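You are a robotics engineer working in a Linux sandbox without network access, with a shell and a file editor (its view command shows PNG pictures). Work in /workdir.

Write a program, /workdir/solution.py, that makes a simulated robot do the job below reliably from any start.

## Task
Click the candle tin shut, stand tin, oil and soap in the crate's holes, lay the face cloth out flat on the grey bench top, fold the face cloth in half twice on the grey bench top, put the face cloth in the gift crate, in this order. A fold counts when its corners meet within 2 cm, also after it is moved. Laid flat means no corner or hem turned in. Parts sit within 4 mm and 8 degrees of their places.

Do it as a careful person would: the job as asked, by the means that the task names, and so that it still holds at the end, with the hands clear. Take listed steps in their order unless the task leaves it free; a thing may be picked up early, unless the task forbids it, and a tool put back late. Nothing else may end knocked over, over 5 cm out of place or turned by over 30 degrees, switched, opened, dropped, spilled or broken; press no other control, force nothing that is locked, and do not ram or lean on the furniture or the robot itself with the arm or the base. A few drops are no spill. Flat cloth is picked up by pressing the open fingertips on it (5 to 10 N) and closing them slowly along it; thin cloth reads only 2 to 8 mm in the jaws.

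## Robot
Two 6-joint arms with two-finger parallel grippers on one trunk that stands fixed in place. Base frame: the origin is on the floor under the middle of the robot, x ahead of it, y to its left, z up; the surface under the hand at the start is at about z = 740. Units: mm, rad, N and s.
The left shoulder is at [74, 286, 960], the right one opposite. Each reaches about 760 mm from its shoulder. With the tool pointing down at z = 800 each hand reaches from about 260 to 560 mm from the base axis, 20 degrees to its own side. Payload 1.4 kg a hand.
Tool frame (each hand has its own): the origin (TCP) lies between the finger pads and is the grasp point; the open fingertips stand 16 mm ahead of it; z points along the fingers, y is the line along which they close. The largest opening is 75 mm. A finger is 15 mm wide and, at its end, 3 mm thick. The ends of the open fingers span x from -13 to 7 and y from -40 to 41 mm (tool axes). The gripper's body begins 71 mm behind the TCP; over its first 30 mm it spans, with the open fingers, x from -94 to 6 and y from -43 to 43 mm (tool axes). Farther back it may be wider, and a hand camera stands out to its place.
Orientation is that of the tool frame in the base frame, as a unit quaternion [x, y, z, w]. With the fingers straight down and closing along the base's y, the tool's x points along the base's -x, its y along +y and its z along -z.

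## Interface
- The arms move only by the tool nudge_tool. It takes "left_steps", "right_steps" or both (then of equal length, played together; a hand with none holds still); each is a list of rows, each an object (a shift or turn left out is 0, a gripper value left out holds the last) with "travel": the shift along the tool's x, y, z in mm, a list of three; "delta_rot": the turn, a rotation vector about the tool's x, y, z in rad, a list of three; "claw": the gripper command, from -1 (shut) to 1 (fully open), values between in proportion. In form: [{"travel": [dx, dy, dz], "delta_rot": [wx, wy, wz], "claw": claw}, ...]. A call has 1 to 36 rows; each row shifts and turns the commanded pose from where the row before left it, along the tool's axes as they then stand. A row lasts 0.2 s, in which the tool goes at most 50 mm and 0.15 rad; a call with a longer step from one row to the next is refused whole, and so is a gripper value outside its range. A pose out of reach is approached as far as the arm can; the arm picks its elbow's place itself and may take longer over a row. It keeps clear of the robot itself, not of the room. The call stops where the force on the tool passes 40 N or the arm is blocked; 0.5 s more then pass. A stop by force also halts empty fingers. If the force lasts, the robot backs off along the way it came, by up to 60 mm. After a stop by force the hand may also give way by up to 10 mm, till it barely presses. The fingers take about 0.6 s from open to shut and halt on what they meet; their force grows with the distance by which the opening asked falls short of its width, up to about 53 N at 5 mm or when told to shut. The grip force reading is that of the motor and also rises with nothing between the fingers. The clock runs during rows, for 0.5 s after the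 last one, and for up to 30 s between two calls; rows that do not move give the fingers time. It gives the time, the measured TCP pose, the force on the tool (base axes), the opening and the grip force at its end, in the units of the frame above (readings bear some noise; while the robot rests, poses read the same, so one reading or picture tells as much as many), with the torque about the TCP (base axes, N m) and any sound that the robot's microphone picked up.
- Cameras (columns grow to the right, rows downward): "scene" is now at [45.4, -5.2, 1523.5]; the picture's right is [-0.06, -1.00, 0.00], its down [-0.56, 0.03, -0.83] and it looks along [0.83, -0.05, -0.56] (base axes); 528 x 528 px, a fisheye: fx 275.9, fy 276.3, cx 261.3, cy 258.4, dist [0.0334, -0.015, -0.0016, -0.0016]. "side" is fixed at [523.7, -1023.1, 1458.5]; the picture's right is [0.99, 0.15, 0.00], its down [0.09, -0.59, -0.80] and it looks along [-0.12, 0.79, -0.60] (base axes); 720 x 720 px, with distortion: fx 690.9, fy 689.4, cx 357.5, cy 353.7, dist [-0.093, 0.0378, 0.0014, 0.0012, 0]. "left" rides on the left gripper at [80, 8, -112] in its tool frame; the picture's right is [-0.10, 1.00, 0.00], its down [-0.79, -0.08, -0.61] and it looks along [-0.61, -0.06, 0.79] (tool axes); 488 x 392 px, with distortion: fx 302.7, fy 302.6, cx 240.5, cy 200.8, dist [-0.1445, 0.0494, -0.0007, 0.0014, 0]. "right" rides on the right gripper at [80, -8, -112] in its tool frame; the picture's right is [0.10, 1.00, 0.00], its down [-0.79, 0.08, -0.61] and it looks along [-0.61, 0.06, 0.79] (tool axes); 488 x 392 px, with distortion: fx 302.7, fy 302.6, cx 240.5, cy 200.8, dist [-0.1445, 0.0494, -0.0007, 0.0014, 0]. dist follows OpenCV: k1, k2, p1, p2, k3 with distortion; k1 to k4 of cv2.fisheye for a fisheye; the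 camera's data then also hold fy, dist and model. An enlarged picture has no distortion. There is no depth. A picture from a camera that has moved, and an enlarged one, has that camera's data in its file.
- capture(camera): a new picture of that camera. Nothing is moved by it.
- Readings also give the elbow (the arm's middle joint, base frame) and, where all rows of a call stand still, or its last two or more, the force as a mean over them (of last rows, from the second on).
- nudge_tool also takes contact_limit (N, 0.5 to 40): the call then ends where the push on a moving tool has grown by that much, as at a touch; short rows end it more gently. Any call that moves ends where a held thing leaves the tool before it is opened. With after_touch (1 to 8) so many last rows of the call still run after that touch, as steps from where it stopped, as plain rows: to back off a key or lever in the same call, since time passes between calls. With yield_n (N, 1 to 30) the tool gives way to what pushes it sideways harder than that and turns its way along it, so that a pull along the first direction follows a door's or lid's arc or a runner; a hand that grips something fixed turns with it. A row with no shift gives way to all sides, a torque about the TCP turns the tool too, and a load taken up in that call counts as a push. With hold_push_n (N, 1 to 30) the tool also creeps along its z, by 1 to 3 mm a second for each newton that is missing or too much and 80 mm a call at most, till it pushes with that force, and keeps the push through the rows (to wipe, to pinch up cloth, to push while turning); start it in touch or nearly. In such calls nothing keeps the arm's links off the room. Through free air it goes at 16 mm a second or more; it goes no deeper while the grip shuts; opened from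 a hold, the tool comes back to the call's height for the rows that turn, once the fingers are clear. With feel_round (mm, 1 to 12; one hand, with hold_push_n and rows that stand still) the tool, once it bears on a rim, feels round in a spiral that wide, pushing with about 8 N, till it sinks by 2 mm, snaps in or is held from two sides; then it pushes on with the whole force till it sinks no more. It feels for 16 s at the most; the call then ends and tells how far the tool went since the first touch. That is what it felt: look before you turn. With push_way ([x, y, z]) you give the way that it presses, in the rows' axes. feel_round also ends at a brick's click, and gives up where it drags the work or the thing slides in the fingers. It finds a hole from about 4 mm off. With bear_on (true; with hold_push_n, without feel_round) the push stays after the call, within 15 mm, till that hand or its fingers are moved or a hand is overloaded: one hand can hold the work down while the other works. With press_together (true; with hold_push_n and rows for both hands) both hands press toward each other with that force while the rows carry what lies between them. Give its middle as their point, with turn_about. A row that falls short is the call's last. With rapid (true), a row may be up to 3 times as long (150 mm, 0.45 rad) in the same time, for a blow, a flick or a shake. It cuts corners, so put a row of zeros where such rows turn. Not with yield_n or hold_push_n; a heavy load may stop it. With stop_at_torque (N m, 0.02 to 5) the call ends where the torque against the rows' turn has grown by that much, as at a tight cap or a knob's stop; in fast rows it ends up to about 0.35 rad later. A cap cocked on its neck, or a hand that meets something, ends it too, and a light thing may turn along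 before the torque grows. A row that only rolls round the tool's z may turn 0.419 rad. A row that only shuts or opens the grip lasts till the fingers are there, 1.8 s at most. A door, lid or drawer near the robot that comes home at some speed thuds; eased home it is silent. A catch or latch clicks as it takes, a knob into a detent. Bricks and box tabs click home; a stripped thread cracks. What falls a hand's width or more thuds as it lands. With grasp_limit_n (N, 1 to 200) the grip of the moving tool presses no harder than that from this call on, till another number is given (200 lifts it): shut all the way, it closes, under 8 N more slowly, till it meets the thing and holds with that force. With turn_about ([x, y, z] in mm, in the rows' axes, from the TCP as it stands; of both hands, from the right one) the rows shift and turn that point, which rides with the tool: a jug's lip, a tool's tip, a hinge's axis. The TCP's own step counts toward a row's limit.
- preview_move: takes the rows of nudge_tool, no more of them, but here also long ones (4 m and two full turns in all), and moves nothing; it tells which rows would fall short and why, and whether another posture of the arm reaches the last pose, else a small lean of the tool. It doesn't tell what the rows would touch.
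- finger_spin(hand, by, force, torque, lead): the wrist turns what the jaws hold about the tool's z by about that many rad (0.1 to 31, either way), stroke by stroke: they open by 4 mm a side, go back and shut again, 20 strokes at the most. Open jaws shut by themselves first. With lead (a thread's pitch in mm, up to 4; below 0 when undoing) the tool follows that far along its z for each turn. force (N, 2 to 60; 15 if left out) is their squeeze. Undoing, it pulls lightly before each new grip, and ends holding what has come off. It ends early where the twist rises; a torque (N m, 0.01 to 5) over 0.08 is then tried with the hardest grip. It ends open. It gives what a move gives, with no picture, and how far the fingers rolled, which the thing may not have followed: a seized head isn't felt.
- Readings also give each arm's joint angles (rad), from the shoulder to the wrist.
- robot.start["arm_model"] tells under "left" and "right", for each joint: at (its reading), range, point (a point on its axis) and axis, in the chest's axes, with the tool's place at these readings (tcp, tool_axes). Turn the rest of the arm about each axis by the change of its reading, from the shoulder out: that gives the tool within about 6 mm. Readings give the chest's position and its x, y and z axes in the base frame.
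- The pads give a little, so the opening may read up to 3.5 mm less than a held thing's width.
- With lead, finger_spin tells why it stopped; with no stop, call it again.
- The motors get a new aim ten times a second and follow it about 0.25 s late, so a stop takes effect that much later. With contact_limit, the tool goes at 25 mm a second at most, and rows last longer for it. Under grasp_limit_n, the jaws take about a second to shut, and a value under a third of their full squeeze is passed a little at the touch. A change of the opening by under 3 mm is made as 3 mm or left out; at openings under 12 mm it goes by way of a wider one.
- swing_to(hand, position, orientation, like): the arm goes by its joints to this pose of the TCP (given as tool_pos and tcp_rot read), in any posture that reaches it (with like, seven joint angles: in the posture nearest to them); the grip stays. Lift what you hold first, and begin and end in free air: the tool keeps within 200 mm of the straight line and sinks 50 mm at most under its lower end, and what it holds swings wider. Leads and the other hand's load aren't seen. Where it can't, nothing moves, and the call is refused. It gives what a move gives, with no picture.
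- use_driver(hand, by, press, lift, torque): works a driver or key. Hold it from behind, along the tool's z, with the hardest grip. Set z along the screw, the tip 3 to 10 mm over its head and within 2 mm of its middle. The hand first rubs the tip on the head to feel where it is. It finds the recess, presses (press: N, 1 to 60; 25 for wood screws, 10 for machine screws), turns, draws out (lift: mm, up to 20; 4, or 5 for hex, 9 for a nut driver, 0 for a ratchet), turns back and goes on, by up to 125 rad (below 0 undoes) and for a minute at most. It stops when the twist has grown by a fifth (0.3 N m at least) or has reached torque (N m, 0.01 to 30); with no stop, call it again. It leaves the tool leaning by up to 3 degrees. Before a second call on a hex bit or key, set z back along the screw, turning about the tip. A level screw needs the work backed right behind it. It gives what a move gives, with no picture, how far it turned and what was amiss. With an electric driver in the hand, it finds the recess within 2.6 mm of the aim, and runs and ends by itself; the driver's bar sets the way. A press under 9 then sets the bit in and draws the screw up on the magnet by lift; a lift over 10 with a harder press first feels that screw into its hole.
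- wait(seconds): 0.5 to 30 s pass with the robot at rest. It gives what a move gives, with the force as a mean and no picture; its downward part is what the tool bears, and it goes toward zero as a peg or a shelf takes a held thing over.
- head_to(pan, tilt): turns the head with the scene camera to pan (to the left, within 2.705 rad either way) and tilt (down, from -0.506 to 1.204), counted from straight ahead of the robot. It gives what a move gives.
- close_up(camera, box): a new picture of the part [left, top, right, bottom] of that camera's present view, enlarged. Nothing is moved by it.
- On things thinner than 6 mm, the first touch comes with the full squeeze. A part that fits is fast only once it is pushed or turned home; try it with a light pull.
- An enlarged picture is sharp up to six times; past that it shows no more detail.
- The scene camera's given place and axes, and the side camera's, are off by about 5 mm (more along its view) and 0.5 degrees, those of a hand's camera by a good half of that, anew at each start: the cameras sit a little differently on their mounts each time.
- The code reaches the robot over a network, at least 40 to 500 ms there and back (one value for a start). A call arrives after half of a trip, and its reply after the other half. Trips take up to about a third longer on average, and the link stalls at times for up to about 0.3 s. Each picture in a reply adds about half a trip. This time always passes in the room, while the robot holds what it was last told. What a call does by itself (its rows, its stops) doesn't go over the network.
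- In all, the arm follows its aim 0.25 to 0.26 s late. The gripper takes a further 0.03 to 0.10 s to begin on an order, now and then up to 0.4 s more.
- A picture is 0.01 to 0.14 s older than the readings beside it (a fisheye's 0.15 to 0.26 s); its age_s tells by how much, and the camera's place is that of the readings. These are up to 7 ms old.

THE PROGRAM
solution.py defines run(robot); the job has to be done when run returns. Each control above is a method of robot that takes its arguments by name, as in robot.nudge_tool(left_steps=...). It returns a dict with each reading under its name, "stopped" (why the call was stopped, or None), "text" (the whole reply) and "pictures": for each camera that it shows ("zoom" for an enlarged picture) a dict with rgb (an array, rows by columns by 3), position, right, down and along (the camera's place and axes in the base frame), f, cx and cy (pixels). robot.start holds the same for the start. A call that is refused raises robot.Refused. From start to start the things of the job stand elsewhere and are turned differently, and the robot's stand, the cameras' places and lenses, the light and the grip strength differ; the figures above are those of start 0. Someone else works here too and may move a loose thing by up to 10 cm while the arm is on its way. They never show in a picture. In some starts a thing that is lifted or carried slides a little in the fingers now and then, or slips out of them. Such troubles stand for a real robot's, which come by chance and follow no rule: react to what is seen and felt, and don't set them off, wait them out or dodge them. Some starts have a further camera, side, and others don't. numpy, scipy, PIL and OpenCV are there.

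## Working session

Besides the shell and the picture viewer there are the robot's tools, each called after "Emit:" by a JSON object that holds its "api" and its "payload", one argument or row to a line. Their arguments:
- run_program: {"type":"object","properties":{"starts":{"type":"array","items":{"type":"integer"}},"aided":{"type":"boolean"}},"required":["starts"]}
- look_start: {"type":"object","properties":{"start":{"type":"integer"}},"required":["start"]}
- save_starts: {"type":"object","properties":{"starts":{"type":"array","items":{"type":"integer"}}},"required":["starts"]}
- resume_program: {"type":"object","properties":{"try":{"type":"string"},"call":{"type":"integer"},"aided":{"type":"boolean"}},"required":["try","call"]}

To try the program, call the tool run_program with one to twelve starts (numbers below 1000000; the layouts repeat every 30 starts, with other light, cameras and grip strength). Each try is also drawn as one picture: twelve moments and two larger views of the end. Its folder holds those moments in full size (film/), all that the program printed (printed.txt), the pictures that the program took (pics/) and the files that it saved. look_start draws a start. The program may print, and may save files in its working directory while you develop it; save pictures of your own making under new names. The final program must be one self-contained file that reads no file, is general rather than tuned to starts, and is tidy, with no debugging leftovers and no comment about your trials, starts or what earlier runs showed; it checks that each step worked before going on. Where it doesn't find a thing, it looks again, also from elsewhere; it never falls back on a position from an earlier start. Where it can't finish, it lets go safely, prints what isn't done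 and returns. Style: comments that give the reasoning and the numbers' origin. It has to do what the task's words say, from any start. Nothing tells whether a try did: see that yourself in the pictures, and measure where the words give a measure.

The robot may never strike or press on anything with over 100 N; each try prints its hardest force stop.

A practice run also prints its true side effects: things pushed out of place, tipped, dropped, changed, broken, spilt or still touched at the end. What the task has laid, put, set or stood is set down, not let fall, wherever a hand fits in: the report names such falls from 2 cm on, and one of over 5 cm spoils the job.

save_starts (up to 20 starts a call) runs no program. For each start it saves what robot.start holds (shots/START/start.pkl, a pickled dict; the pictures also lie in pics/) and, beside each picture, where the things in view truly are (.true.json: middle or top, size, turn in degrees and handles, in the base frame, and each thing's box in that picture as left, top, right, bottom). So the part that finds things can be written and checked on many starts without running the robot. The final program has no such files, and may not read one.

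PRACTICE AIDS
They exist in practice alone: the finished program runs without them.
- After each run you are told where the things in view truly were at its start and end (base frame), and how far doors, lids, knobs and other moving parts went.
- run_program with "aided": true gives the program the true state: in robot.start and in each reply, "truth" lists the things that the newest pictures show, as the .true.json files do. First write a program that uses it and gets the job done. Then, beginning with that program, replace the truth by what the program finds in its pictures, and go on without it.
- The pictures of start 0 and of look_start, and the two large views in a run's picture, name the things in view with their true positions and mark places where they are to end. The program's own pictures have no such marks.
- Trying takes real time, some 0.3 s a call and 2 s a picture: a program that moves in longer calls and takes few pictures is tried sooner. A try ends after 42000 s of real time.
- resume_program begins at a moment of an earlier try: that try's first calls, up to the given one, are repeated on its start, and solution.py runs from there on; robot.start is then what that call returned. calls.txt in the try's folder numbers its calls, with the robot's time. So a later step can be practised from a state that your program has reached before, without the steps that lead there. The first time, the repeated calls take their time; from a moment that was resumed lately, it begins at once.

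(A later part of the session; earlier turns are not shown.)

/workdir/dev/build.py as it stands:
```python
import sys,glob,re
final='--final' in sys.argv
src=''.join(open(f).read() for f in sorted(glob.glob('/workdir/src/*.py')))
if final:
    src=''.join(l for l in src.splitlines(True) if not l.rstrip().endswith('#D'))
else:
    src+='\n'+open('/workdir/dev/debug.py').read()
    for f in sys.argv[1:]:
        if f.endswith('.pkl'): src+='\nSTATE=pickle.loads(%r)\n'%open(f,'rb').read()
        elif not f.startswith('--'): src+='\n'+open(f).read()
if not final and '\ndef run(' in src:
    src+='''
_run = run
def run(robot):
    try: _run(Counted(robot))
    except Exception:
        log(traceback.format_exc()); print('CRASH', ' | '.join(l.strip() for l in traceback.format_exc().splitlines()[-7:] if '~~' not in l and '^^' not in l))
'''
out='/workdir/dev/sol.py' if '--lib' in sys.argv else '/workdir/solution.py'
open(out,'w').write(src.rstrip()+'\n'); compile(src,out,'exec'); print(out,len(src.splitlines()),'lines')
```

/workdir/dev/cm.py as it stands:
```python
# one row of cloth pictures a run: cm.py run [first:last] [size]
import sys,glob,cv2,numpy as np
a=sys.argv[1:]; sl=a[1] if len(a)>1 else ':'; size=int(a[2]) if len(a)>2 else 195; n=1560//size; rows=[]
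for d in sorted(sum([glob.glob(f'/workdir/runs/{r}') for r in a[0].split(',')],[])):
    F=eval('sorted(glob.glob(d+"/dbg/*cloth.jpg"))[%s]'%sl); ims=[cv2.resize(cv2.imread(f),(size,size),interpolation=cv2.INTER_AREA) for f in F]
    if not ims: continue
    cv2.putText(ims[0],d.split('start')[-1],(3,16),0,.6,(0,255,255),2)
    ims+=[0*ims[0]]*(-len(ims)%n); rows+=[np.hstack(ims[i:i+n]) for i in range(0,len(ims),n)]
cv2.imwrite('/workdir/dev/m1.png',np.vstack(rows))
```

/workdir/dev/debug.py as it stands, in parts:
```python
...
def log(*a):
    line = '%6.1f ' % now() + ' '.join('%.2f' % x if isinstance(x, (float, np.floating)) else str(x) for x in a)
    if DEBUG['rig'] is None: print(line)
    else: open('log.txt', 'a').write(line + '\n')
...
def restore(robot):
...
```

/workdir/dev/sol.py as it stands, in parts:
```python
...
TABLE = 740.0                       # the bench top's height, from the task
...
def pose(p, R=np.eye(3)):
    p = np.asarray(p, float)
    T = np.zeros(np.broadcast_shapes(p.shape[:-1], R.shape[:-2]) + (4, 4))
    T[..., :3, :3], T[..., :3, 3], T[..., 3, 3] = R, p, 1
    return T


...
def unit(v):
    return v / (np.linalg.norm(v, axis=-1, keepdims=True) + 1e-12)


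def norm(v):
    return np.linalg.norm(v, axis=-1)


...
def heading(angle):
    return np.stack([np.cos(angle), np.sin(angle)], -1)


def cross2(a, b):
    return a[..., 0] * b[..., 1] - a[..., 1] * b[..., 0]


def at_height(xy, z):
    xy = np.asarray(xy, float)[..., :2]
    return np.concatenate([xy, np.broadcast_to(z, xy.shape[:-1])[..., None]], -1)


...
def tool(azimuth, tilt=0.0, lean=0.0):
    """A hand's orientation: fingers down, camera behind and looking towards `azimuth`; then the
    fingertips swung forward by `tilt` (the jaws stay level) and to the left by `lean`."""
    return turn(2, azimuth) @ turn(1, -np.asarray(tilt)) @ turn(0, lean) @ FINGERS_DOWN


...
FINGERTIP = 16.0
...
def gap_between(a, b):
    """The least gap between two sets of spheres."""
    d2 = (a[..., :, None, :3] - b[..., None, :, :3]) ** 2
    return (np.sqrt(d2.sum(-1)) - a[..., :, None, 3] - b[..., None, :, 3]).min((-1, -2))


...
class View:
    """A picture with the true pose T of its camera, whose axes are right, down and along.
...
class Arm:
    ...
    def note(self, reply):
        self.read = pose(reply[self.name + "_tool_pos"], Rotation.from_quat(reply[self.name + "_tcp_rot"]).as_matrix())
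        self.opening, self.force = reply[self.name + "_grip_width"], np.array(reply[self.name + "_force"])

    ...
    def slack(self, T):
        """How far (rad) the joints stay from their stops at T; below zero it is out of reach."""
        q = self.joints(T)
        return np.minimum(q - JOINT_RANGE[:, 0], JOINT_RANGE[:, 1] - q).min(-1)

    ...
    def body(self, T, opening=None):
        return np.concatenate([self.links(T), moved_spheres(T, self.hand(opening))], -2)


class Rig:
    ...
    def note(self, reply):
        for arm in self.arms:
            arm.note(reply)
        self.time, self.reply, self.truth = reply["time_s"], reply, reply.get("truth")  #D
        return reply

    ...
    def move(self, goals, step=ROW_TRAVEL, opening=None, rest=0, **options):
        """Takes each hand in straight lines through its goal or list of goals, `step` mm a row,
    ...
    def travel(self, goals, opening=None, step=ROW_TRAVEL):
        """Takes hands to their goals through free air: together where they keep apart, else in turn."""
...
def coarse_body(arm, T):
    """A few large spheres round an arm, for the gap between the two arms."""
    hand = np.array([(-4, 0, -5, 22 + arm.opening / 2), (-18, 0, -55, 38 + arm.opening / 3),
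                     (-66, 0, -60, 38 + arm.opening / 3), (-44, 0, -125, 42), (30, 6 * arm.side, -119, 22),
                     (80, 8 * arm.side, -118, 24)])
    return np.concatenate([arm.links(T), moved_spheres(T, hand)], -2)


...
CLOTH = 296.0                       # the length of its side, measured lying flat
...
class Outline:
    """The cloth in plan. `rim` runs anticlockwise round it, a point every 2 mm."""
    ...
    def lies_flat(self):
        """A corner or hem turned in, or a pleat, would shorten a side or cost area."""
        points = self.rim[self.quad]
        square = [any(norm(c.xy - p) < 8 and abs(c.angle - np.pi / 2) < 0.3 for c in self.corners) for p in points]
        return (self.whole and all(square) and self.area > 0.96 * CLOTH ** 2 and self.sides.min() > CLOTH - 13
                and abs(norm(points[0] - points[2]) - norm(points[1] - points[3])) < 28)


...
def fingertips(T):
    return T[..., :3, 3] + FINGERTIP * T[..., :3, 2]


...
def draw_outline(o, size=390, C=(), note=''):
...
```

View /workdir/dev/m1.png

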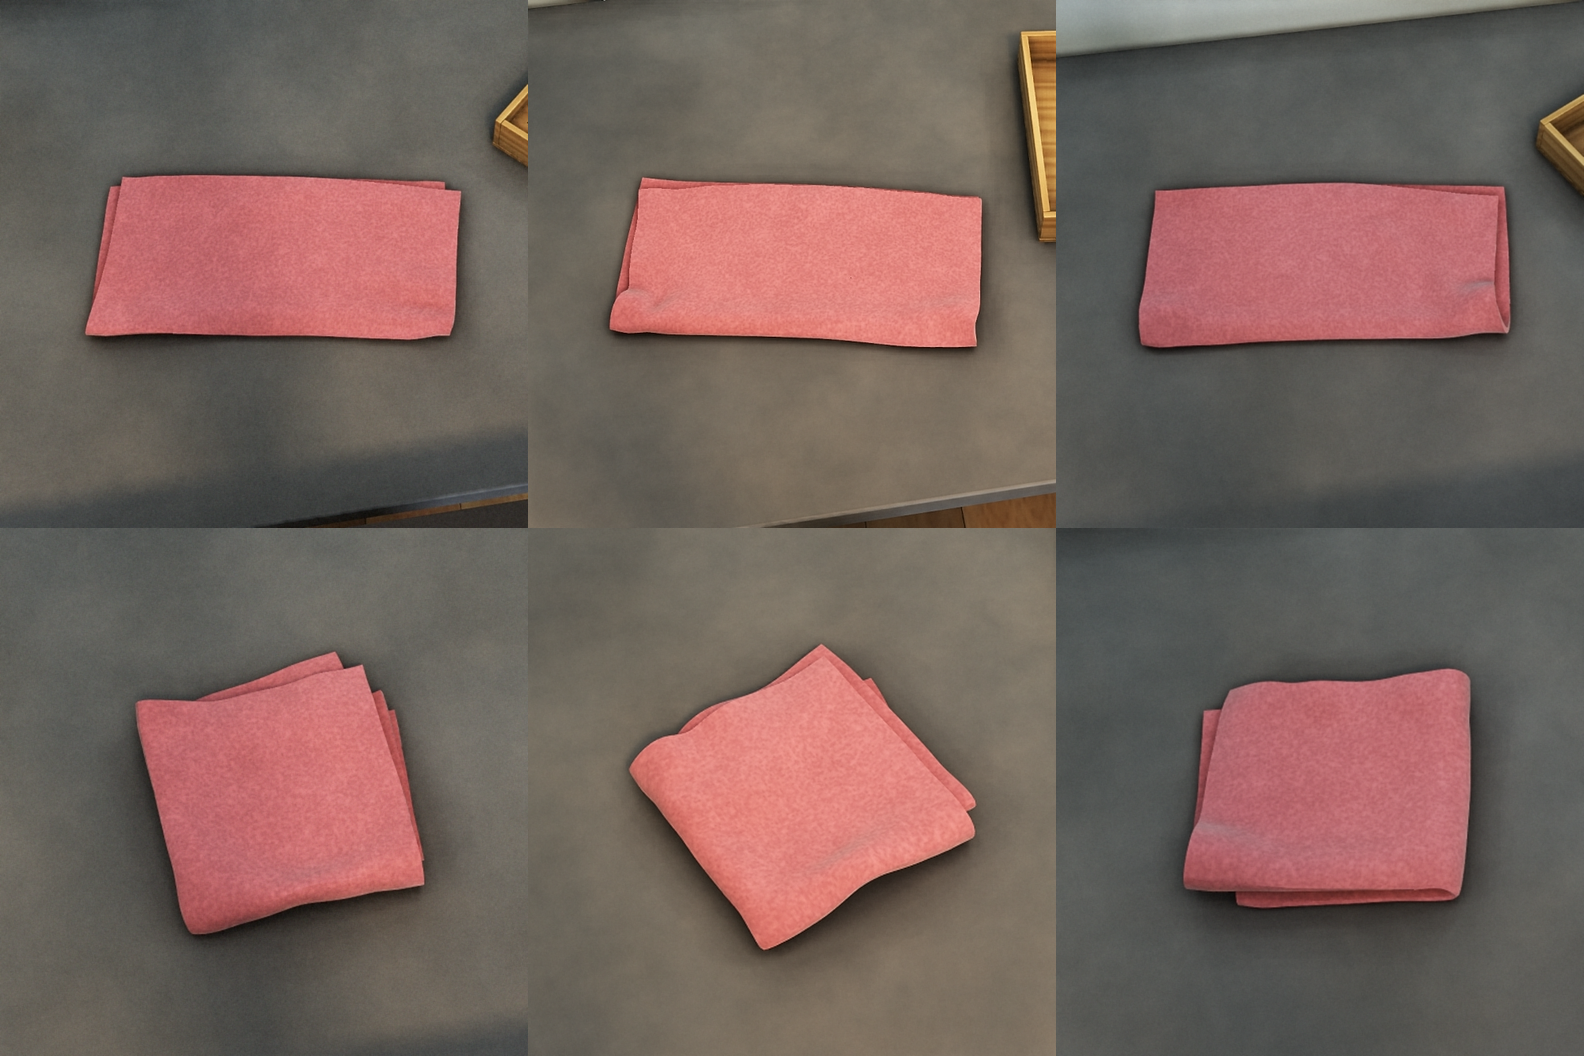

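```bash
cd /workdir && for s in 10 14; do echo == $s; tail -32 runs/018_start$s/log.txt | grep -v '\^\^\|~~' | cut -c1-190; done
```

```text
== 10
 192.4 lifted [3.5, 3.0] [[245, 178, 67], [522, 210, 69], [512, 203, 302], [264, 181, 340]]
 197.8    stop: None ['left hand out of reach, approached as far as the arm can']
 199.1    stop: stopped in row 3 (left hand): the arm was blocked (arm near the other arm); the commanded pose is now the measured one []
 200.1    stop: None ['left hand out of reach, approached as far as the arm can', 'right hand out of reach, approached as far as the arm can']
 201.2    stop: None ['left hand out of reach, approached as far as the arm can', 'right hand out of reach, approached as far as the arm can']
 202.6    stop: None ['right hand out of reach, approached as far as the arm can']
 203.4    stop: None ['left hand out of reach, approached as far as the arm can']
 203.4 trouble the cloth could not be carried on
 203.4 Traceback (most recent call last):
  File "solution.py", line 1610, in run
    try: _run(Counted(robot))
  File "solution.py", line 1601, in run
    o=lay_flat(rig,rng); cp(rig,'flat%d'%n)
  File "solution.py", line 1434, in lay_flat
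    outline = look_at_cloth(rig)
  File "solution.py", line 1165, in look_at_cloth
    rig.park()
  File "solution.py", line 863, in park
    self.travel({arm: arm.rest for arm in arms or self.arms})
  File "solution.py", line 852, in travel
    self.travel({self.arms[0]: self.arms[0].rest}, None, step)
  File "solution.py", line 857, in travel
    batches = [{arm: self.timed(arm, self.route(arm, T, width[arm]), 0, step)} for arm, T in goals.items()]
  File "solution.py", line 833, in route
    raise Trouble(f"no clear way for the {arm.name} arm")
<run_path>.Trouble: no clear way for the left arm

== 14
 426.5 pinch left [262.2 -79.  758.2] [35.4 -1.  -0.5] off [-1.  -2.6  2.2] w 3.10 [-0.5  1.8  8.6]
 436.3 pinch right [ 506.3 -119.7  757.4] [-54.6  -0.5  -1.1] off [-5.2 -0.6  1.4] w 3.70 [-3.8 -2.   6.5]
 437.6 pinched [2.8, 3.7] [[272, 172, 3], [245, -110, 11], [525, -140, 2], [566, 133, 5]]
 440.9    stop: stopped in row 14 (left hand): the held thing left the tool; the commanded pose is now the measured one []
 444.1 lifted [0.0, 3.4] [[393, 110, 3], [579, 228, 70], [528, 156, 323], [561, 223, 99]]
 450.2 laid [0.0, 3.4] [[395, 119, 23], [621, 126, 3], [561, -150, 2], [608, 107, 9]]
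 451.8    stop: None ['right hand out of reach, approached as far as the arm can']
 452.8    stop: None ['left hand out of reach, approached as far as the arm can']
 452.8 Traceback (most recent call last):
  File "solution.py", line 1610, in run
    try: _run(Counted(robot))
  File "solution.py", line 1601, in run
    o=lay_flat(rig,rng); cp(rig,'flat%d'%n)
  File "solution.py", line 1434, in lay_flat
    outline = look_at_cloth(rig)
  File "solution.py", line 1165, in look_at_cloth
    rig.park()
  File "solution.py", line 863, in park
    self.travel({arm: arm.rest for arm in arms or self.arms})
  File "solution.py", line 852, in travel
    self.travel({self.arms[0]: self.arms[0].rest}, None, step)
  File "solution.py", line 857, in travel
    batches = [{arm: self.timed(arm, self.route(arm, T, width[arm]), 0, step)} for arm, T in goals.items()]
  File "solution.py", line 833, in route
    raise Trouble(f"no clear way for the {arm.name} arm")
<run_path>.Trouble: no clear way for the left arm
```

```bash
cd /workdir && cat runs/018_start*/log.txt | grep -E "stop:|trouble" | cut -c8-130 | sed 's/[0-9.]\+/N/g' | sort | uniq -c | sort -rn | head; cat runs/018_start*/log.txt | grep -E " pinch " | awk '{for(i=1;i<=NF;i++) if($i=="w") print ($(i+1)>1.2?"ok":"miss")}' | sort | uniq -c; python3 dev/cm.py '018_start2*' :16 196; ls -la runs/018_start20/ | head; stat -c %y runs/018_start20/state_cal.pkl runs/018_start20/log.txt
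```

```text
     50    stop: stopped in row N (right hand): the force on the tool changed by as much as was asked; the commanded pose now lies 
     19    stop: stopped in row N (left hand): the force on the tool changed by as much as was asked; the commanded pose now lies o
      7 trouble the cloth could not be pinched
      5    stop: None ['left hand out of reach, approached as far as the arm can']
      4    stop: stopped in row N (right hand): the held thing left the tool; the commanded pose is now the measured one []
      4    stop: None ['left hand out of reach, approached as far as the arm can', 'right hand out of reach, approached as far as t
      3    stop: stopped in row N (left hand): the held thing left the tool; the commanded pose is now the measured one []
      3    stop: None ['right hand out of reach, approached as far as the arm can']
      2 trouble the cloth could not be carried on
      2    stop: stopped in row N (left hand): the arm was blocked (arm near the other arm); the commanded pose is now the measured
     55 miss
     87 ok
total 1092
drwxr-xr-x  5 agent agent   4096 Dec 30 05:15 .
drwxr-xr-x 45 agent agent   4096 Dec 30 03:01 ..
-rw-r--r--  1 agent agent   9056 Jan  1  1970 calls.txt
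drwxr-xr-x  2 agent agent   4096 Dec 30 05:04 dbg
drwxr-xr-x  2 agent agent   4096 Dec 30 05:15 film
-rw-r--r--  1 agent agent 963728 Jan  1  1970 film.png
-rw-r--r--  1 agent agent  17854 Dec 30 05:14 log.txt
drwxr-xr-x  2 agent agent   4096 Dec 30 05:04 pics
-rw-r--r--  1 agent agent    258 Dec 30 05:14 printed.txt
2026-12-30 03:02:54.561278260 +0000
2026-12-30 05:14:01.733004621 +0000
```

```bash
cd /workdir && for s in 3 4 6 7 10 14 20 21; do d=runs/018_start$s; echo $s $(stat -c %y $d/state_cal.pkl | cut -c12-19) $(stat -c %y $d/log.txt | cut -c12-19) $(grep -E '^ *[0-9]+\.[0-9] ' $d/log.txt | tail -1 | cut -c1-7) $(ls $d/pics | wc -l); done; for f in runs/018_start20/dbg/*cloth.jpg; do echo -n "$(stat -c %y $f | cut -c12-19) "; done; echo; grep CLOTH runs/018_start20/log.txt | cut -c1-7 | tr '\n' ' '; echo; grep -h " pinch " runs/018_start{4,20,21}/log.txt | cut -c8-120 | head -50
```

```text
3 03:02:46 03:55:26 519.2 96
4 03:02:50 05:08:19 922.0 108
6 03:02:39 03:45:31 431.1 92
7 03:03:21 03:31:29 272.5 76
10 03:02:39 03:24:02 203.4 68
14 03:03:17 03:50:08 452.8 80
20 03:02:54 05:14:01 1068.0 120
21 03:03:00 04:57:31 922.1 120
03:03:09 03:06:14 03:10:35 03:21:52 03:28:57 03:34:29 03:38:32 03:45:22 03:53:16 04:05:39 04:17:28 04:27:55 04:38:20 04:51:31 04:52:29 05:04:12 
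  66.1   112.4   160.0   212.9   266.6   313.6   361.5   445.6   527.4   614.0   696.4   761.7   820.4   905.0   924.2  1016.9  
pinch right [ 401.4 -209.6  759.5] [79.4 -0.7  0.3] off [-1.8 -1.7  3.5] w 4.50 [-0.8  0.4  8.4]
pinch left [407.2 179.  757.4] [69.1 -0.8  0.7] off [-2.4 -1.1  1.4] w 4.20 [-1.8  0.7  7.1]
pinch right [564.7  11.7 760.8] [-6.3 31.   0.5] off [5.4 2.5 4.1] w 0.00 [-3.6 -0.8  8.6]
pinch right [562.3  11.4 760.7] [-5.9 30.9  0.9] off [3.  2.4 4. ] w 3.00 [-3.6 -0.8  7.7]
pinch left [412.8 199.1 758.2] [-95.4  -0.4   0.1] off [0.9 1.6 2.2] w 0.00 [-0.8 -0.9  9. ]
pinch left [413.8 199.  757.9] [-95.7  -0.7   0.4] off [2.  1.6 1.9] w 0.00 [ 0.  -0.9  9.3]
pinch left [415.1 197.6 757.6] [-95.7  -0.2   0.6] off [3.3 0.1 1.6] w 4.20 [-1.4 -0.7  9. ]
pinch right [350.9 185.9 766. ] [116.   28.6  -0.5] off [0.3 4.4 9.1] w 0.00 [1.5 0.3 7.1]
pinch right [350.8 185.4 765.7] [116.2  28.3  -1.1] off [0.4 3.9 8.8] w 0.00 [ 0.6 -1.5  9.4]
pinch right [351.3 185.6 765.3] [116.   28.5  -0.9] off [0.8 4.2 8.5] w 0.00 [-1.  -4.7  9.2]
pinch right [350.7 184.3 764.5] [115.9  28.3  -0.6] off [0.2 2.8 7.6] w 4.20 [ 0.5  0.4 12.8]
pinch right [393.5 114.4 766.4] [116.6  16.1  -0.2] off [-1.   0.3  9.4] w 2.60 [2.1 1.9 7.9]
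pinch right [476.8 101.3 762.4] [100.8  36.3  -0.6] off [0.7 6.4 6.2] w 0.00 [-1.8 -2.7  8.7]
pinch right [476.3  98.8 762.1] [100.2  35.6  -0.3] off [0.2 3.8 5.7] w 4.00 [-2.4 -4.   8.4]
pinch right [418.6 114.6 764. ] [102.9  21.1  -0.4] off [1.4 1.7 6.9] w 0.00 [-1.2 -2.7  7.9]
pinch right [417.8 114.7 763.5] [103.1  21.1  -0.6] off [0.6 1.8 6.5] w 0.00 [-1.8 -3.2  8.7]
pinch right [417.1 114.2 763.7] [102.9  21.2  -0.7] off [-0.1  1.4  6.7] w 0.00 [-0.5 -2.7 10.9]
pinch right [418.4 114.9 762.6] [102.5  21.1  -0.2] off [1.1 2.  5.6] w 3.80 [-3.3 -3.4 10.5]
pinch left [413.1 140.1 760. ] [80.4 -1.4 -0.4] off [ 2.6 -5.1  4. ] w 3.50 [1.8 0.5 8.3]
pinch right [550.1 -21.6 760.9] [-8.8 23.7  0.3] off [3.2 0.8 3.9] w 3.70 [-2.9 -1.3  7.4]
pinch left [403.7 182.  758.3] [-98.4  -0.8   0.9] off [3.  0.7 2.3] w 1.30 [ 0.3 -1.2  9.1]
pinch left [403.5 182.6 757.8] [-98.4  -0.7   0.1] off [2.6 1.3 1.8] w 0.00 [-2.2 -0.6  9.6]
pinch left [403.  181.9 758. ] [-98.7  -0.7   0.6] off [2.3 0.6 2. ] w 0.00 [-0.4 -1.7 11.6]
pinch left [403.5 181.3 757.6] [-98.4  -0.5   0.4] off [ 2.7 -0.1  1.6] w 1.90 [-0.8 -1.  11.3]
pinch right [555.3 -17.5 761.4] [-9.2 26.4  0.6] off [3.6 1.9 4.5] w 3.50 [-1.4 -0.2  8.5]
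pinch left [410.2 184.6 758.2] [-98.8  -0.6   0.4] off [2.1 1.5 2.2] w 0.50 [-0.8  0.4  8.1]
pinch left [409.4 183.6 758. ] [-98.4  -0.5   0.4] off [1.3 0.3 2. ] w 0.00 [ 0.7 -0.3 10. ]
pinch left [410.  184.6 757.8] [-98.6  -0.6   0.3] off [1.8 1.3 1.8] w 0.00 [-2.5 -1.  10.9]
pinch left [411.4 183.8 757.5] [-98.8  -0.9   0.3] off [3.3 0.7 1.5] w 4.50 [ 0.1 -1.3 11.8]
pinch left [472.7 150.3 757.4] [86.  -0.6  0.3] off [-0.3 -1.2  1.4] w 6.40 [-1.7  1.3  7.8]
pinch right [ 453.5 -109.   759.8] [85.9 -0.7 -0.3] off [-0.2 -2.3  3.8] w 3.40 [-2.4 -0.4  6.1]
pinch left [469.1  18.  760.3] [-11.8   2.5  -0.5] off [-0.7 -1.9  4.1] w 9.00 [ 3.5 -1.7 11. ]
pinch right [ 436.8 -112.6  758. ] [38.1 -0.5 -0.2] off [-0.2 -0.8  2. ] w 4.50 [-2.7 -1.   7.2]
pinch left [384.7 214.6 759.2] [-85.8  -0.8  -1.2] off [-5.5  3.   3.2] w 4.20 [-0.4 -1.6  9.3]
pinch right [487.3  29.9 761.7] [-2.1 13.9  0.8] off [2.1 4.4 4.8] w 2.10 [1.7 1.4 8.4]
pinch left [316.4 203.8 760. ] [-46.4  -0.5  -1.3] off [-3.4 -1.4  4. ] w 3.90 [-0.7 -2.   7.4]
pinch right [558.6 -58.  758.2] [135.8 -13.1   0.4] off [ 3.2 -3.7  1.4] w 3.00 [-4.7 -1.1  7.2]
pinch left [555.3 186.2 755.2] [45.8  2.1 -0.5] off [ 1.3 -2.9 -1. ] w 2.40 [ 4.2  0.2 10.7]
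pinch left [325.6 209.9 760. ] [-49.1  -0.7  -0.8] off [-4.5 -1.   4. ] w 2.40 [ 0.5 -1.6  9.1]
pinch right [445.5 -99.1 759.9] [-71.6  -1.2   0.5] off [2.4 4.1 3.9] w 7.80 [-1.6 -0.6  7.7]
pinch right [355.9 101.7 761.4] [100.8   2.    0.2] off [ 0.5 -1.1  5.2] w 0.00 [-1.5  0.3  7.5]
pinch right [354.5 100.3 761.4] [101.    1.4   0.3] off [-0.9 -2.6  5.2] w 0.00 [-0.5 -0.6  8.6]
pinch right [352.5  99.5 760.9] [100.9   1.6   0.5] off [-3.  -3.4  4.7] w 2.40 [-3.1 -2.8  8. ]
pinch right [356.2 160.3 762.9] [117.5  21.1  -0.2] off [1.8 2.  5.9] w 0.00 [-2.2 -3.6  8. ]
pinch right [356.6 161.3 762.7] [117.7  20.9  -0.6] off [2.2 3.  5.6] w 0.00 [-0.9 -2.8  9.6]
pinch right [355.3 160.3 762.8] [117.7  20.9  -0.6] off [0.9 2.  5.7] w 0.00 [-1.2 -3.7  9.6]
pinch right [356.6 159.5 762.8] [117.2  20.9  -0.2] off [2.2 1.1 5.8] w 0.00 [-1.8 -2.3  9.1]
pinch right [354.6 163.9 762.8] [118.9  21.1  -0.3] off [1.6 2.2 5.8] w 0.00 [-2.4 -2.6  7.5]
pinch right [352.5 163.4 763. ] [119.1  20.9  -0.6] off [-0.5  1.7  5.9] w 0.00 [0.8 1.3 9.3]
pinch right [353.  163.6 763. ] [118.8  20.9  -0.4] off [0.  1.9 6. ] w 0.00 [-1.2 -1.9 10.1]
```

```bash
cd /workdir && cat >> dev/debug.py <<'E'
def variant(tag):
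    """A number of its own for each of several tries that run at once."""
    os.makedirs('/workdir/dev/locks', exist_ok=True)
    for k in range(1000):
        try: os.mkdir('/workdir/dev/locks/%s_%d' % (tag, k)); return k
        except FileExistsError: pass
WALL0 = time.time()
def wall(): return time.time() - WALL0
E
cat > dev/e5.py <<'E'
def run(robot):
    rig=restore(robot); rig.note(robot.wait(seconds=.5)); v=variant('e5'); log('variant',v,time.strftime('%X')); print('variant',v,time.strftime('%X'))
    L,R=rig.arms
    for beta,tilt,lean in ([(90,35,0),(50,38,0),(90,20,0)] if v==0 else [(90,40,0),(90,0,0),(90,0,15)]):
        u=at_height(heading(np.radians(beta)),0); c=np.array([420,0,TABLE+150.])
        def P(d):
            if lean: Rs={L:tool(0,0,-np.radians(lean)),R:tool(0,0,np.radians(lean))}
            else: Rs={L:tool(np.radians(beta)-np.pi,np.radians(tilt)),R:tool(np.radians(beta),np.radians(tilt))}
            return {a:pose(c+a.side*u*d/2-FINGERTIP*Rs[a][:,2],Rs[a]) for a in rig.arms}
        def fine(d): p=P(d); return gap_between(L.body(p[L],60),R.body(p[R],60))
        dmin=min(d for d in range(20,300,2) if fine(d)>6)
        log('slack',[a.slack(T) for a,T in P(dmin).items()])
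        if min(a.slack(T) for a,T in P(dmin).items())<0.03: continue
        rig.travel(P(dmin+130),60.)
        st=rig.move(P(dmin),6); d=norm(fingertips(L.T)-fingertips(R.T))
        log('RES',beta,tilt,lean,'dmin',dmin,'got',d,st,'fine',gap_between(L.body(L.T),R.body(R.T)),'coarse',gap_between(coarse_body(L,L.T),coarse_body(R,R.T)),L.force,R.force)
        rig.move(P(dmin+130))
    print('end',time.strftime('%X'))
E
python3 dev/build.py dev/e5.py runs/018_start7/state_cal.pkl
```

```text
/workdir/solution.py 1578 lines
```

Emit:
{"api": "resume_program", "payload": {
  "try": "018_start7",
  "call": 41,
  "aided": true
}}

```text
start 7: the program ran to its end; ended at 82 s after 7 calls; force stops 0; side effects: none; picture: runs/019_start7/film.png
truly, at the start (base frame, mm): gift crate middle [533.0, -356.0, 760.0], turned 69.0 degrees; copper candle tin middle [323.0, -200.0, 765.0], turned 147.0 degrees; bath oil bottle middle [333.0, -486.0, 778.0], turned -28.0 degrees; soap cube middle [255.0, -48.0, 757.0], turned 169.0 degrees; copper tin lid middle [304.0, -363.0, 746.0], turned 137.0 degrees; face cloth middle [451.0, 33.0, 763.0], its own corners [[473.0, 97.0, 743.0], [397.0, 36.0, 743.0], [422.0, -125.0, 743.0], [535.0, 110.0, 743.0]], 31% lying open; grey bench top top [473.0, -50.0, 740.0], turned -90.0 degrees; gift crate top [520.0, -392.0, 745.0], turned 69.0 degrees
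truly, at the end (base frame, mm): gift crate middle [533.0, -356.0, 760.0], turned 69.0 degrees; copper candle tin middle [323.0, -200.0, 765.0], turned 147.0 degrees; bath oil bottle middle [333.0, -486.0, 778.0], turned -28.0 degrees; soap cube middle [255.0, -48.0, 757.0], turned 169.0 degrees; copper tin lid middle [304.0, -363.0, 746.0], turned 137.0 degrees; face cloth middle [451.0, 33.0, 763.0], its own corners [[473.0, 97.0, 743.0], [397.0, 36.0, 743.0], [422.0, -125.0, 743.0], [535.0, 110.0, 743.0]], 31% lying open; grey bench top top [473.0, -50.0, 740.0], turned -90.0 degrees; gift crate top [520.0, -392.0, 745.0], turned 69.0 degrees
variant 0 05:32:19
end 05:32:59
```

Emit:
{"api": "resume_program", "payload": {
  "try": "018_start7",
  "call": 41,
  "aided": true
}}

```text
start 7: the program ran to its end; ended at 90 s after 10 calls; force stops 0; side effects: none; picture: runs/020_start7/film.png
truly, at the start (base frame, mm): gift crate middle [533.0, -356.0, 760.0], turned 69.0 degrees; copper candle tin middle [323.0, -200.0, 765.0], turned 147.0 degrees; bath oil bottle middle [333.0, -486.0, 778.0], turned -28.0 degrees; soap cube middle [255.0, -48.0, 757.0], turned 169.0 degrees; copper tin lid middle [304.0, -363.0, 746.0], turned 137.0 degrees; face cloth middle [451.0, 33.0, 763.0], its own corners [[473.0, 97.0, 743.0], [397.0, 36.0, 743.0], [422.0, -125.0, 743.0], [535.0, 110.0, 743.0]], 31% lying open; grey bench top top [473.0, -50.0, 740.0], turned -90.0 degrees; gift crate top [520.0, -392.0, 745.0], turned 69.0 degrees
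truly, at the end (base frame, mm): gift crate middle [533.0, -356.0, 760.0], turned 69.0 degrees; copper candle tin middle [323.0, -200.0, 765.0], turned 147.0 degrees; bath oil bottle middle [333.0, -486.0, 778.0], turned -28.0 degrees; soap cube middle [255.0, -48.0, 757.0], turned 169.0 degrees; copper tin lid middle [304.0, -363.0, 746.0], turned 137.0 degrees; face cloth middle [451.0, 33.0, 763.0], its own corners [[473.0, 97.0, 743.0], [397.0, 36.0, 743.0], [422.0, -125.0, 743.0], [535.0, 110.0, 743.0]], 31% lying open; grey bench top top [473.0, -50.0, 740.0], turned -90.0 degrees; gift crate top [520.0, -392.0, 745.0], turned 69.0 degrees
variant 1 05:33:38
end 05:34:58
```

```bash
cd /workdir; for d in runs/019* runs/020*; do echo $d; cut -c1-220 $d/log.txt; done
```

```text
runs/019_start7
  64.4 variant 0 05:32:19
  64.4 slack [np.float64(0.7851504401011438), np.float64(0.8444928677850442)]
  73.5 RES 90 35 0 dmin 82 got 79.70 False fine 4.01 coarse -55.96 [1.8 0.2 1.3] [-1.9 -0.8 -0.8]
  74.8 slack [np.float64(-0.12434542382705183), np.float64(1.0576295210934927)]
  74.8 slack [np.float64(0.558814465522294), np.float64(0.6171753356677684)]
  80.1 RES 90 20 0 dmin 136 got 138.11 False fine 8.21 coarse -50.28 [-1.8  1.5 -0.3] [-3.7 -1.   0.1]
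runs/020_start7
  64.4 variant 1 05:33:38
  64.4 slack [np.float64(0.8739687829659011), np.float64(0.9339149482780319)]
  73.4 RES 90 40 0 dmin 64 got 63.30 False fine 6.36 coarse -55.04 [-1.6  1.4  0.6] [-1.2 -0.5 -0.5]
  74.7 slack [np.float64(0.34505083506463263), np.float64(0.40208047320926443)]
  80.3 RES 90 0 0 dmin 250 got 249.44 False fine 6.34 coarse 1.81 [-2.4  2.  -0.5] [-3.5 -1.3  0.2]
  81.6 slack [np.float64(0.41419844465134537), np.float64(0.4803136408638413)]
  88.6 RES 90 0 15 dmin 76 got 73.23 False fine 4.66 coarse -19.57 [-2.9  2.2 -0.3] [-3.6 -1.  -0.3]
```

```bash
cd /workdir && cat > dev/cv2_.py <<'E'
import sys,glob
exec(open('/workdir/dev/sol.py').read())
def load(f):
    d=pickle.load(open(f,'rb')); return Outline(View(d,d['T'],d['bench'])),d
def hem_pairs(outline):
    pairs=[]
    for a,b in permutations(outline.corners,2):
        length,edge=norm(b.xy-a.xy),outline.edge(a.index,b.index)
        bow=abs(cross2(edge-a.xy,unit(b.xy-a.xy))).max()
        if CLOTH-90<length<CLOTH+15 and bow<38:
            worse,better=np.clip(sorted((a.merit,b.merit)),-1,2)
            pairs.append((0.6*worse+0.4*better-bow/25-max(CLOTH-15-length,0)/50,a,b))
    return pairs
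ims=[]
for f in sorted(glob.glob('/workdir/runs/018_*/dbg/*cloth.pkl')):
    o,d=load(f); ar=o.area/CLOTH**2
    if o.lies_flat() or len(d['C'])<4: continue
    P=sorted(hem_pairs(o),key=lambda p:-p[0]); size=224
    im=draw_outline(o,size,d['C'],'%s a=%.2f %s'%(f.split('start')[1].split('/')[0],ar,'%.1f'%P[0][0] if P else ''))
    half=max(norm(o.rim-o.centre).max()+15,130); px=lambda p:tuple(int(v) for v in (o.centre+half-p)[::-1]/(2*half/size))
    if P: cv2.line(im,px(P[0][1].xy),px(P[0][2].xy),(255,255,0),2)
    ims.append(im[:size,:size])
print(len(ims)); ims=ims[:56]+[ims[0]*0]*(-min(len(ims),56)%8)
cv2.imwrite('/workdir/dev/m1.png',np.vstack([np.hstack(ims[i:i+8]) for i in range(0,len(ims),8)])[...,::-1])
E
python3 dev/build.py --lib && python3 dev/cv2_.py
```

```text
/workdir/dev/sol.py 1551 lines
74
```

View /workdir/dev/m1.png

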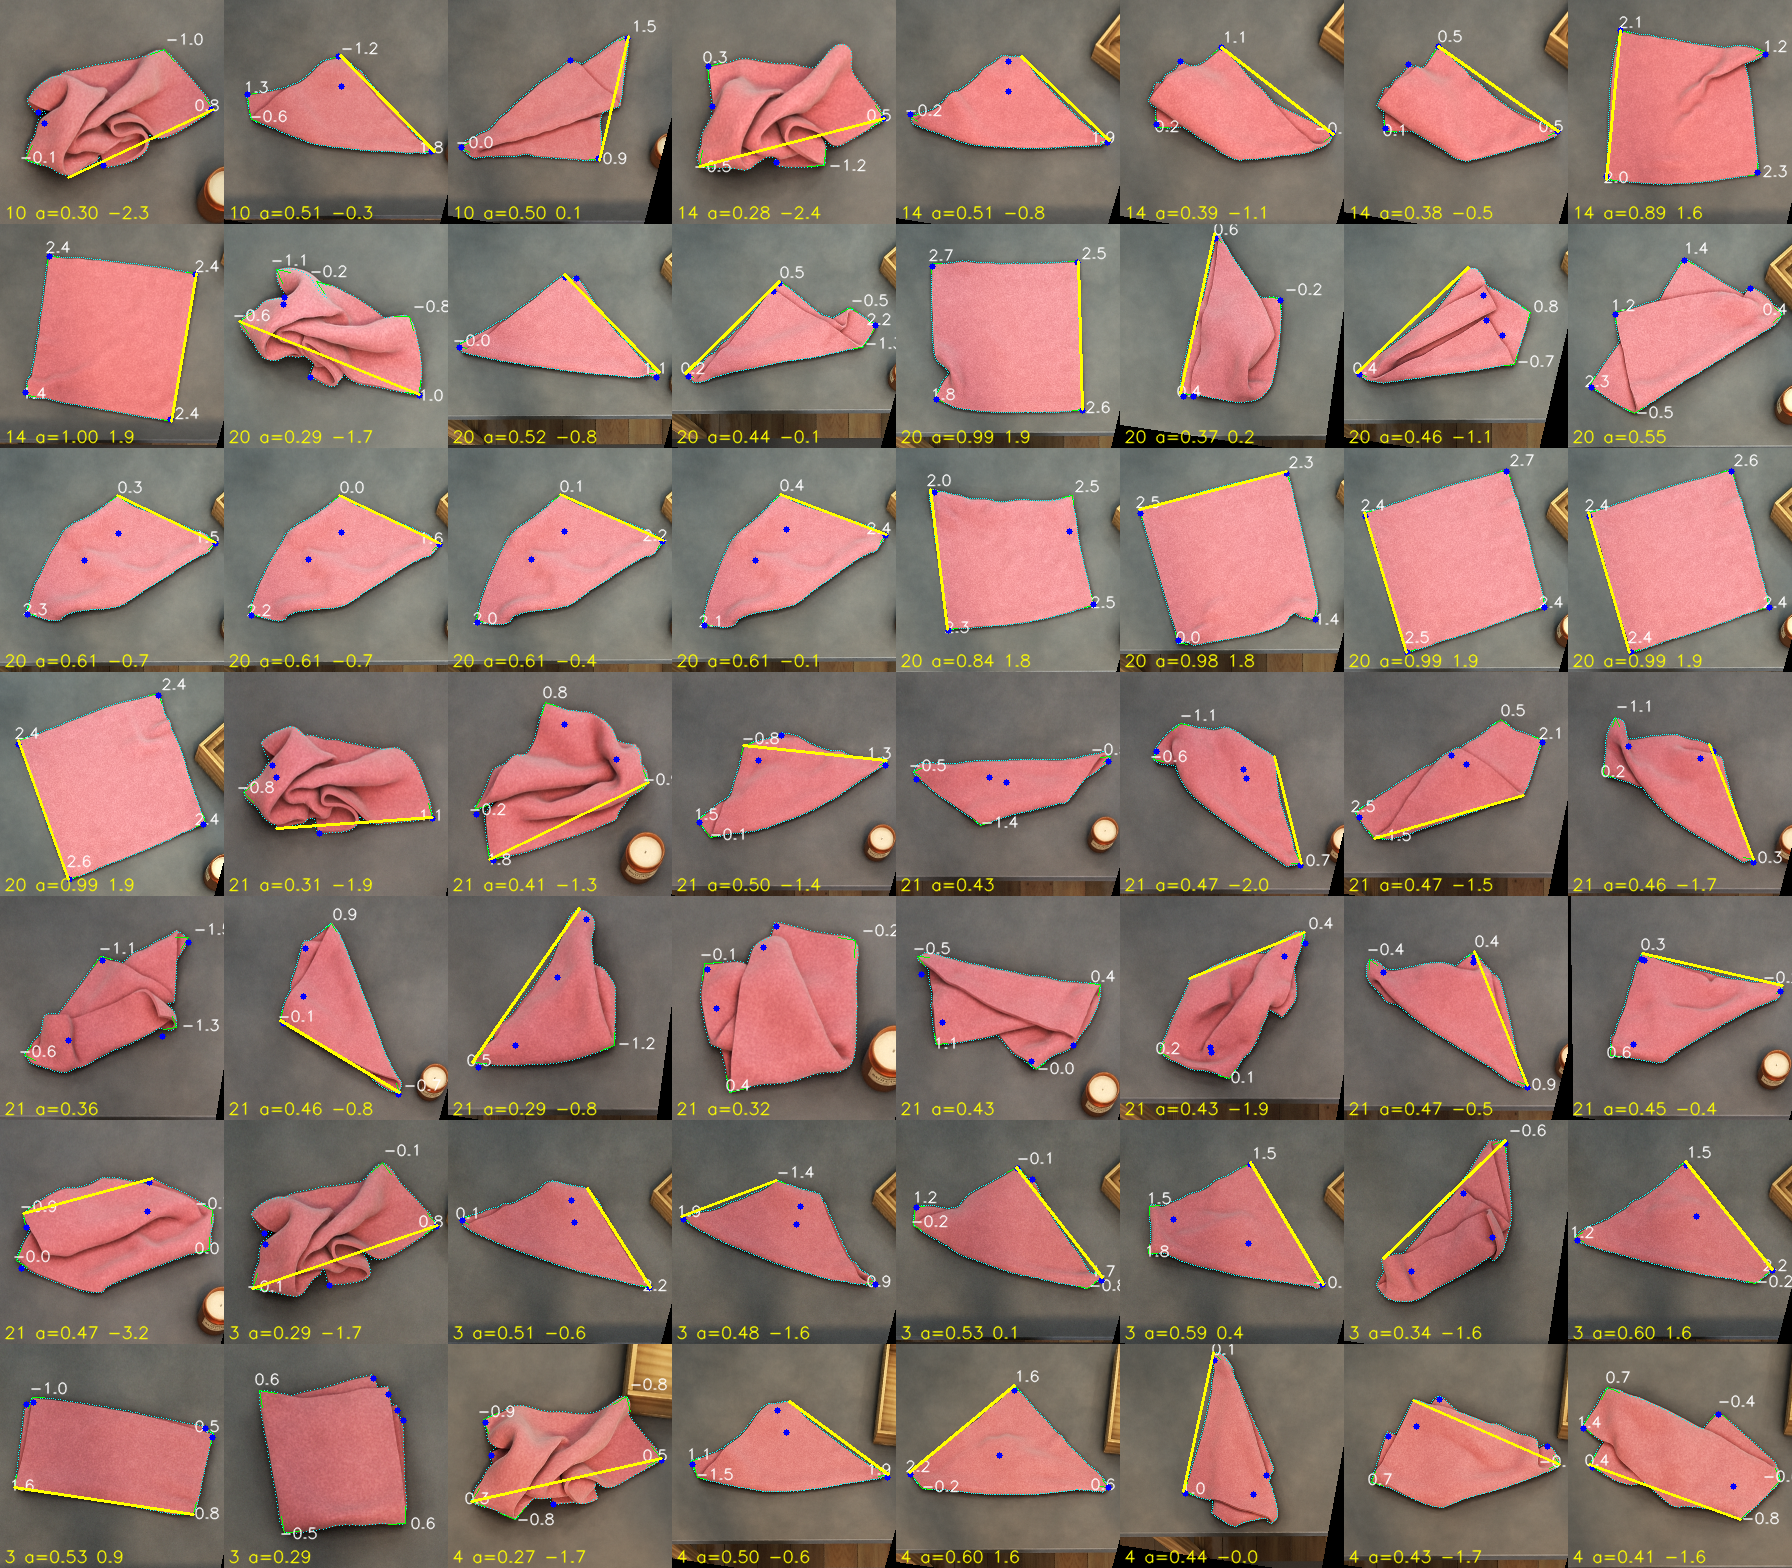

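```bash
cd /workdir && awk '$1>815' runs/018_start20/log.txt | grep -v "stop:" | cut -c1-150 | head -40; python3 - <<'E'
import glob,re,collections
st=collections.defaultdict(list)
for f in glob.glob('runs/018_start*/log.txt'):
    kind=None;last=None;n=0
    for l in open(f):
        w=l.split()
        if len(w)<2: continue
        if w[1]=='CLOTH': area=float(w[3]); kind='fold'; last=None
        if w[1] in('hem','corner') and w[-1]=='True': kind=w[1]+('flat' if area>.8 else '')
        if w[1]=='pinch':
            n=n+1 if last==w[2] else 0; last=w[2]; ok=float(l.split(' w ')[1].split()[0])>1.2
            st[kind,min(n,3)].append(ok)
for k in sorted(st): print(k,sum(st[k]),len(st[k]))
E
```

```text
 820.4 CLOTH area 0.98 sides [273. 275. 297. 299.] true 0.97 [273. 295. 299. 263.] 759.00
 820.4 hem [591.9 -91.2] [515.9 199.6] 1.80 True
 820.4 carry [('right', -135), ('left', 45)] [577.4  30.4 740. ] [-177.1    0. ] 0.89
 842.3 pinch right [562.  -77.  758.7] [59.8 16.3  0.2] off [1.1 1.2 1.6] w 0.00 [-3.9 -1.5  8.2]
 858.5 pinch right [563.8 -76.6 758.3] [59.8 16.5 -0.3] off [3.1 1.5 1.3] w 0.00 [-3.4 -0.9 10.5]
 874.4 pinch right [565.  -77.  758.3] [60.  16.4 -0.7] off [4.3 1.  1.3] w 0.00 [ 3.   0.9 10.9]
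 890.7 pinch right [562.3 -76.4 758. ] [59.8 16.5  0.1] off [1.5 1.8 1. ] w 0.00 [-1.6 -1.3  9.8]
 897.6 trouble the cloth could not be pinched
 905.0 CLOTH area 0.99 sides [291. 293. 283. 298.] true 0.98 [291. 284. 298. 287.] 751.00
 905.0 hem [ 363.4 -188.9] [ 637.6 -112.1] 2.78 False
 905.0 hem [550.3 174.7] [269.8  90.9] 2.74 True
 905.0 carry [('left', 45), ('right', 90)] [292.2   8.6 740. ] [-3.9  0. ] 0.84
 918.2 trouble an arm was stopped on its way
 924.2 CLOTH area 0.99 sides [291. 292. 283. 298.] true 0.98 [291. 284. 298. 287.] 751.00
 924.2 hem [ 637.7 -112. ] [550.3 174.6] 3.10 True
 924.2 carry [('right', -135), ('left', 45)] [577.4  30.4 740. ] [-177.1    0. ] 1.09
 950.6 pinch right [610.5 -99.6 757.8] [62.9 29.2 -0.7] off [6.5 3.2 1.1] w 0.00 [-2.1 -0.6  9.9]
 965.4 pinch right [ 606.3 -100.9  758.4] [62.2 28.1 -0.3] off [2.1 1.6 1.5] w 0.60 [-6.  -2.6  7.4]
 981.0 pinch right [610.1 -98.7 757.1] [62.7 29.  -1.1] off [6.2 3.9 0.3] w 0.00 [-3.8 -1.5  9.6]
 998.0 pinch right [609.9 -98.6 757.8] [62.3 29.  -0.4] off [5.8 4.1 1.1] w 0.00 [-5.3 -2.   8.3]
1009.5 trouble the cloth could not be pinched
1016.9 CLOTH area 0.99 sides [293. 295. 272. 295.] true 0.97 [290. 272. 295. 289.] 755.00
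1016.9 hem [301.2  61.4] [ 415.1 -212.3] 3.45 True
1016.9 carry [('left', -45), ('right', -90)] [ 426.9 -154.1  740. ] [94.  0.] 0.49
1031.8 pinch left [332.4  46.1 757.8] [-22.2  -0.3  -0.4] off [ 0.  -1.7  1.8] w 3.60 [ 1.  -1.1  9. ]
1046.5 pinch right [ 427.8 -179.7  757.2] [-67.1  -0.5   0.5] off [0.1 1.9 1.2] w 6.00 [ 0.2 -1.   8.1]
1047.7 pinched [3.3, 5.7] [[306, 65, 9], [418, -198, 3], [673, -117, 3], [565, 162, 5]]
1055.4 lifted [3.0, 5.4] [[256, 127, 316], [536, 166, 320], [554, 199, 85], [259, 178, 77]]
1068.0 trouble the cloth could not be carried on
1068.0 Traceback (most recent call last):
  File "solution.py", line 1610, in run
    try: _run(Counted(robot))
         ~~~~^^^^^^^^^^^^^^^^
  File "solution.py", line 1601, in run
    o=lay_flat(rig,rng); cp(rig,'flat%d'%n)
  File "solution.py", line 1458, in lay_flat
    raise Trouble("the cloth would not lie flat")
<run_path>.Trouble: the cloth would not lie flat
('corner', 0) 36 48
('corner', 1) 5 12
('corner', 2) 1 7
('corner', 3) 2 6
('fold', 0) 12 12
('hem', 0) 12 20
('hem', 1) 4 9
('hem', 2) 3 5
('hem', 3) 2 2
('hemflat', 0) 8 12
('hemflat', 1) 1 4
('hemflat', 2) 1 3
('hemflat', 3) 0 2
```

```bash
cd /workdir && sed -n '42,86p' runs/018_start7/calls.txt | cut -c1-110; echo; awk '{print}' runs/018_start20/calls.txt | sed -n '255,275p' | cut -c1-100
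```

```text
42 67.2 s wait
43 67.5 s capture
44 68.1 s close_up
45 77.0 s nudge_tool
46 78.5 s nudge_tool
47 79.6 s nudge_tool
48 81.2 s nudge_tool
49 83.0 s nudge_tool
50 86.9 s nudge_tool
51 88.2 s nudge_tool
52 95.9 s nudge_tool
53 102.9 s nudge_tool
54 105.7 s nudge_tool
55 107.9 s nudge_tool
56 114.1 s nudge_tool
57 115.4 s wait
58 115.8 s capture
59 116.4 s close_up
60 123.0 s nudge_tool
61 124.7 s nudge_tool
62 125.8 s nudge_tool
63 127.4 s nudge_tool
64 129.2 s nudge_tool
65 131.5 s nudge_tool
66 132.8 s nudge_tool
67 134.0 s nudge_tool
68 135.9 s nudge_tool
69 137.7 s nudge_tool
70 145.6 s nudge_tool
71 146.9 s nudge_tool
72 148.4 s nudge_tool
73 149.7 s nudge_tool
74 151.2 s nudge_tool
75 153.0 s nudge_tool
76 156.9 s nudge_tool
77 158.2 s nudge_tool
78 164.4 s nudge_tool
79 170.6 s nudge_tool
80 172.6 s nudge_tool
81 174.9 s nudge_tool
82 180.9 s nudge_tool
83 182.3 s wait
84 182.6 s capture
85 183.2 s close_up
86 184.9 s wait

255 665.6 s nudge_tool
256 666.9 s nudge_tool
257 668.3 s nudge_tool
258 669.5 s nudge_tool
259 671.1 s nudge_tool
260 672.9 s nudge_tool
261 680.9 s nudge_tool
262 682.1 s nudge_tool
263 683.6 s nudge_tool
264 686.5 s nudge_tool
265 688.7 s nudge_tool
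266 695.2 s nudge_tool
267 696.4 s wait
268 696.7 s capture
269 697.2 s close_up
270 703.2 s nudge_tool
271 704.7 s nudge_tool
272 705.8 s nudge_tool
273 707.0 s nudge_tool
274 708.9 s nudge_tool
275 711.9 s nudge_tool
```

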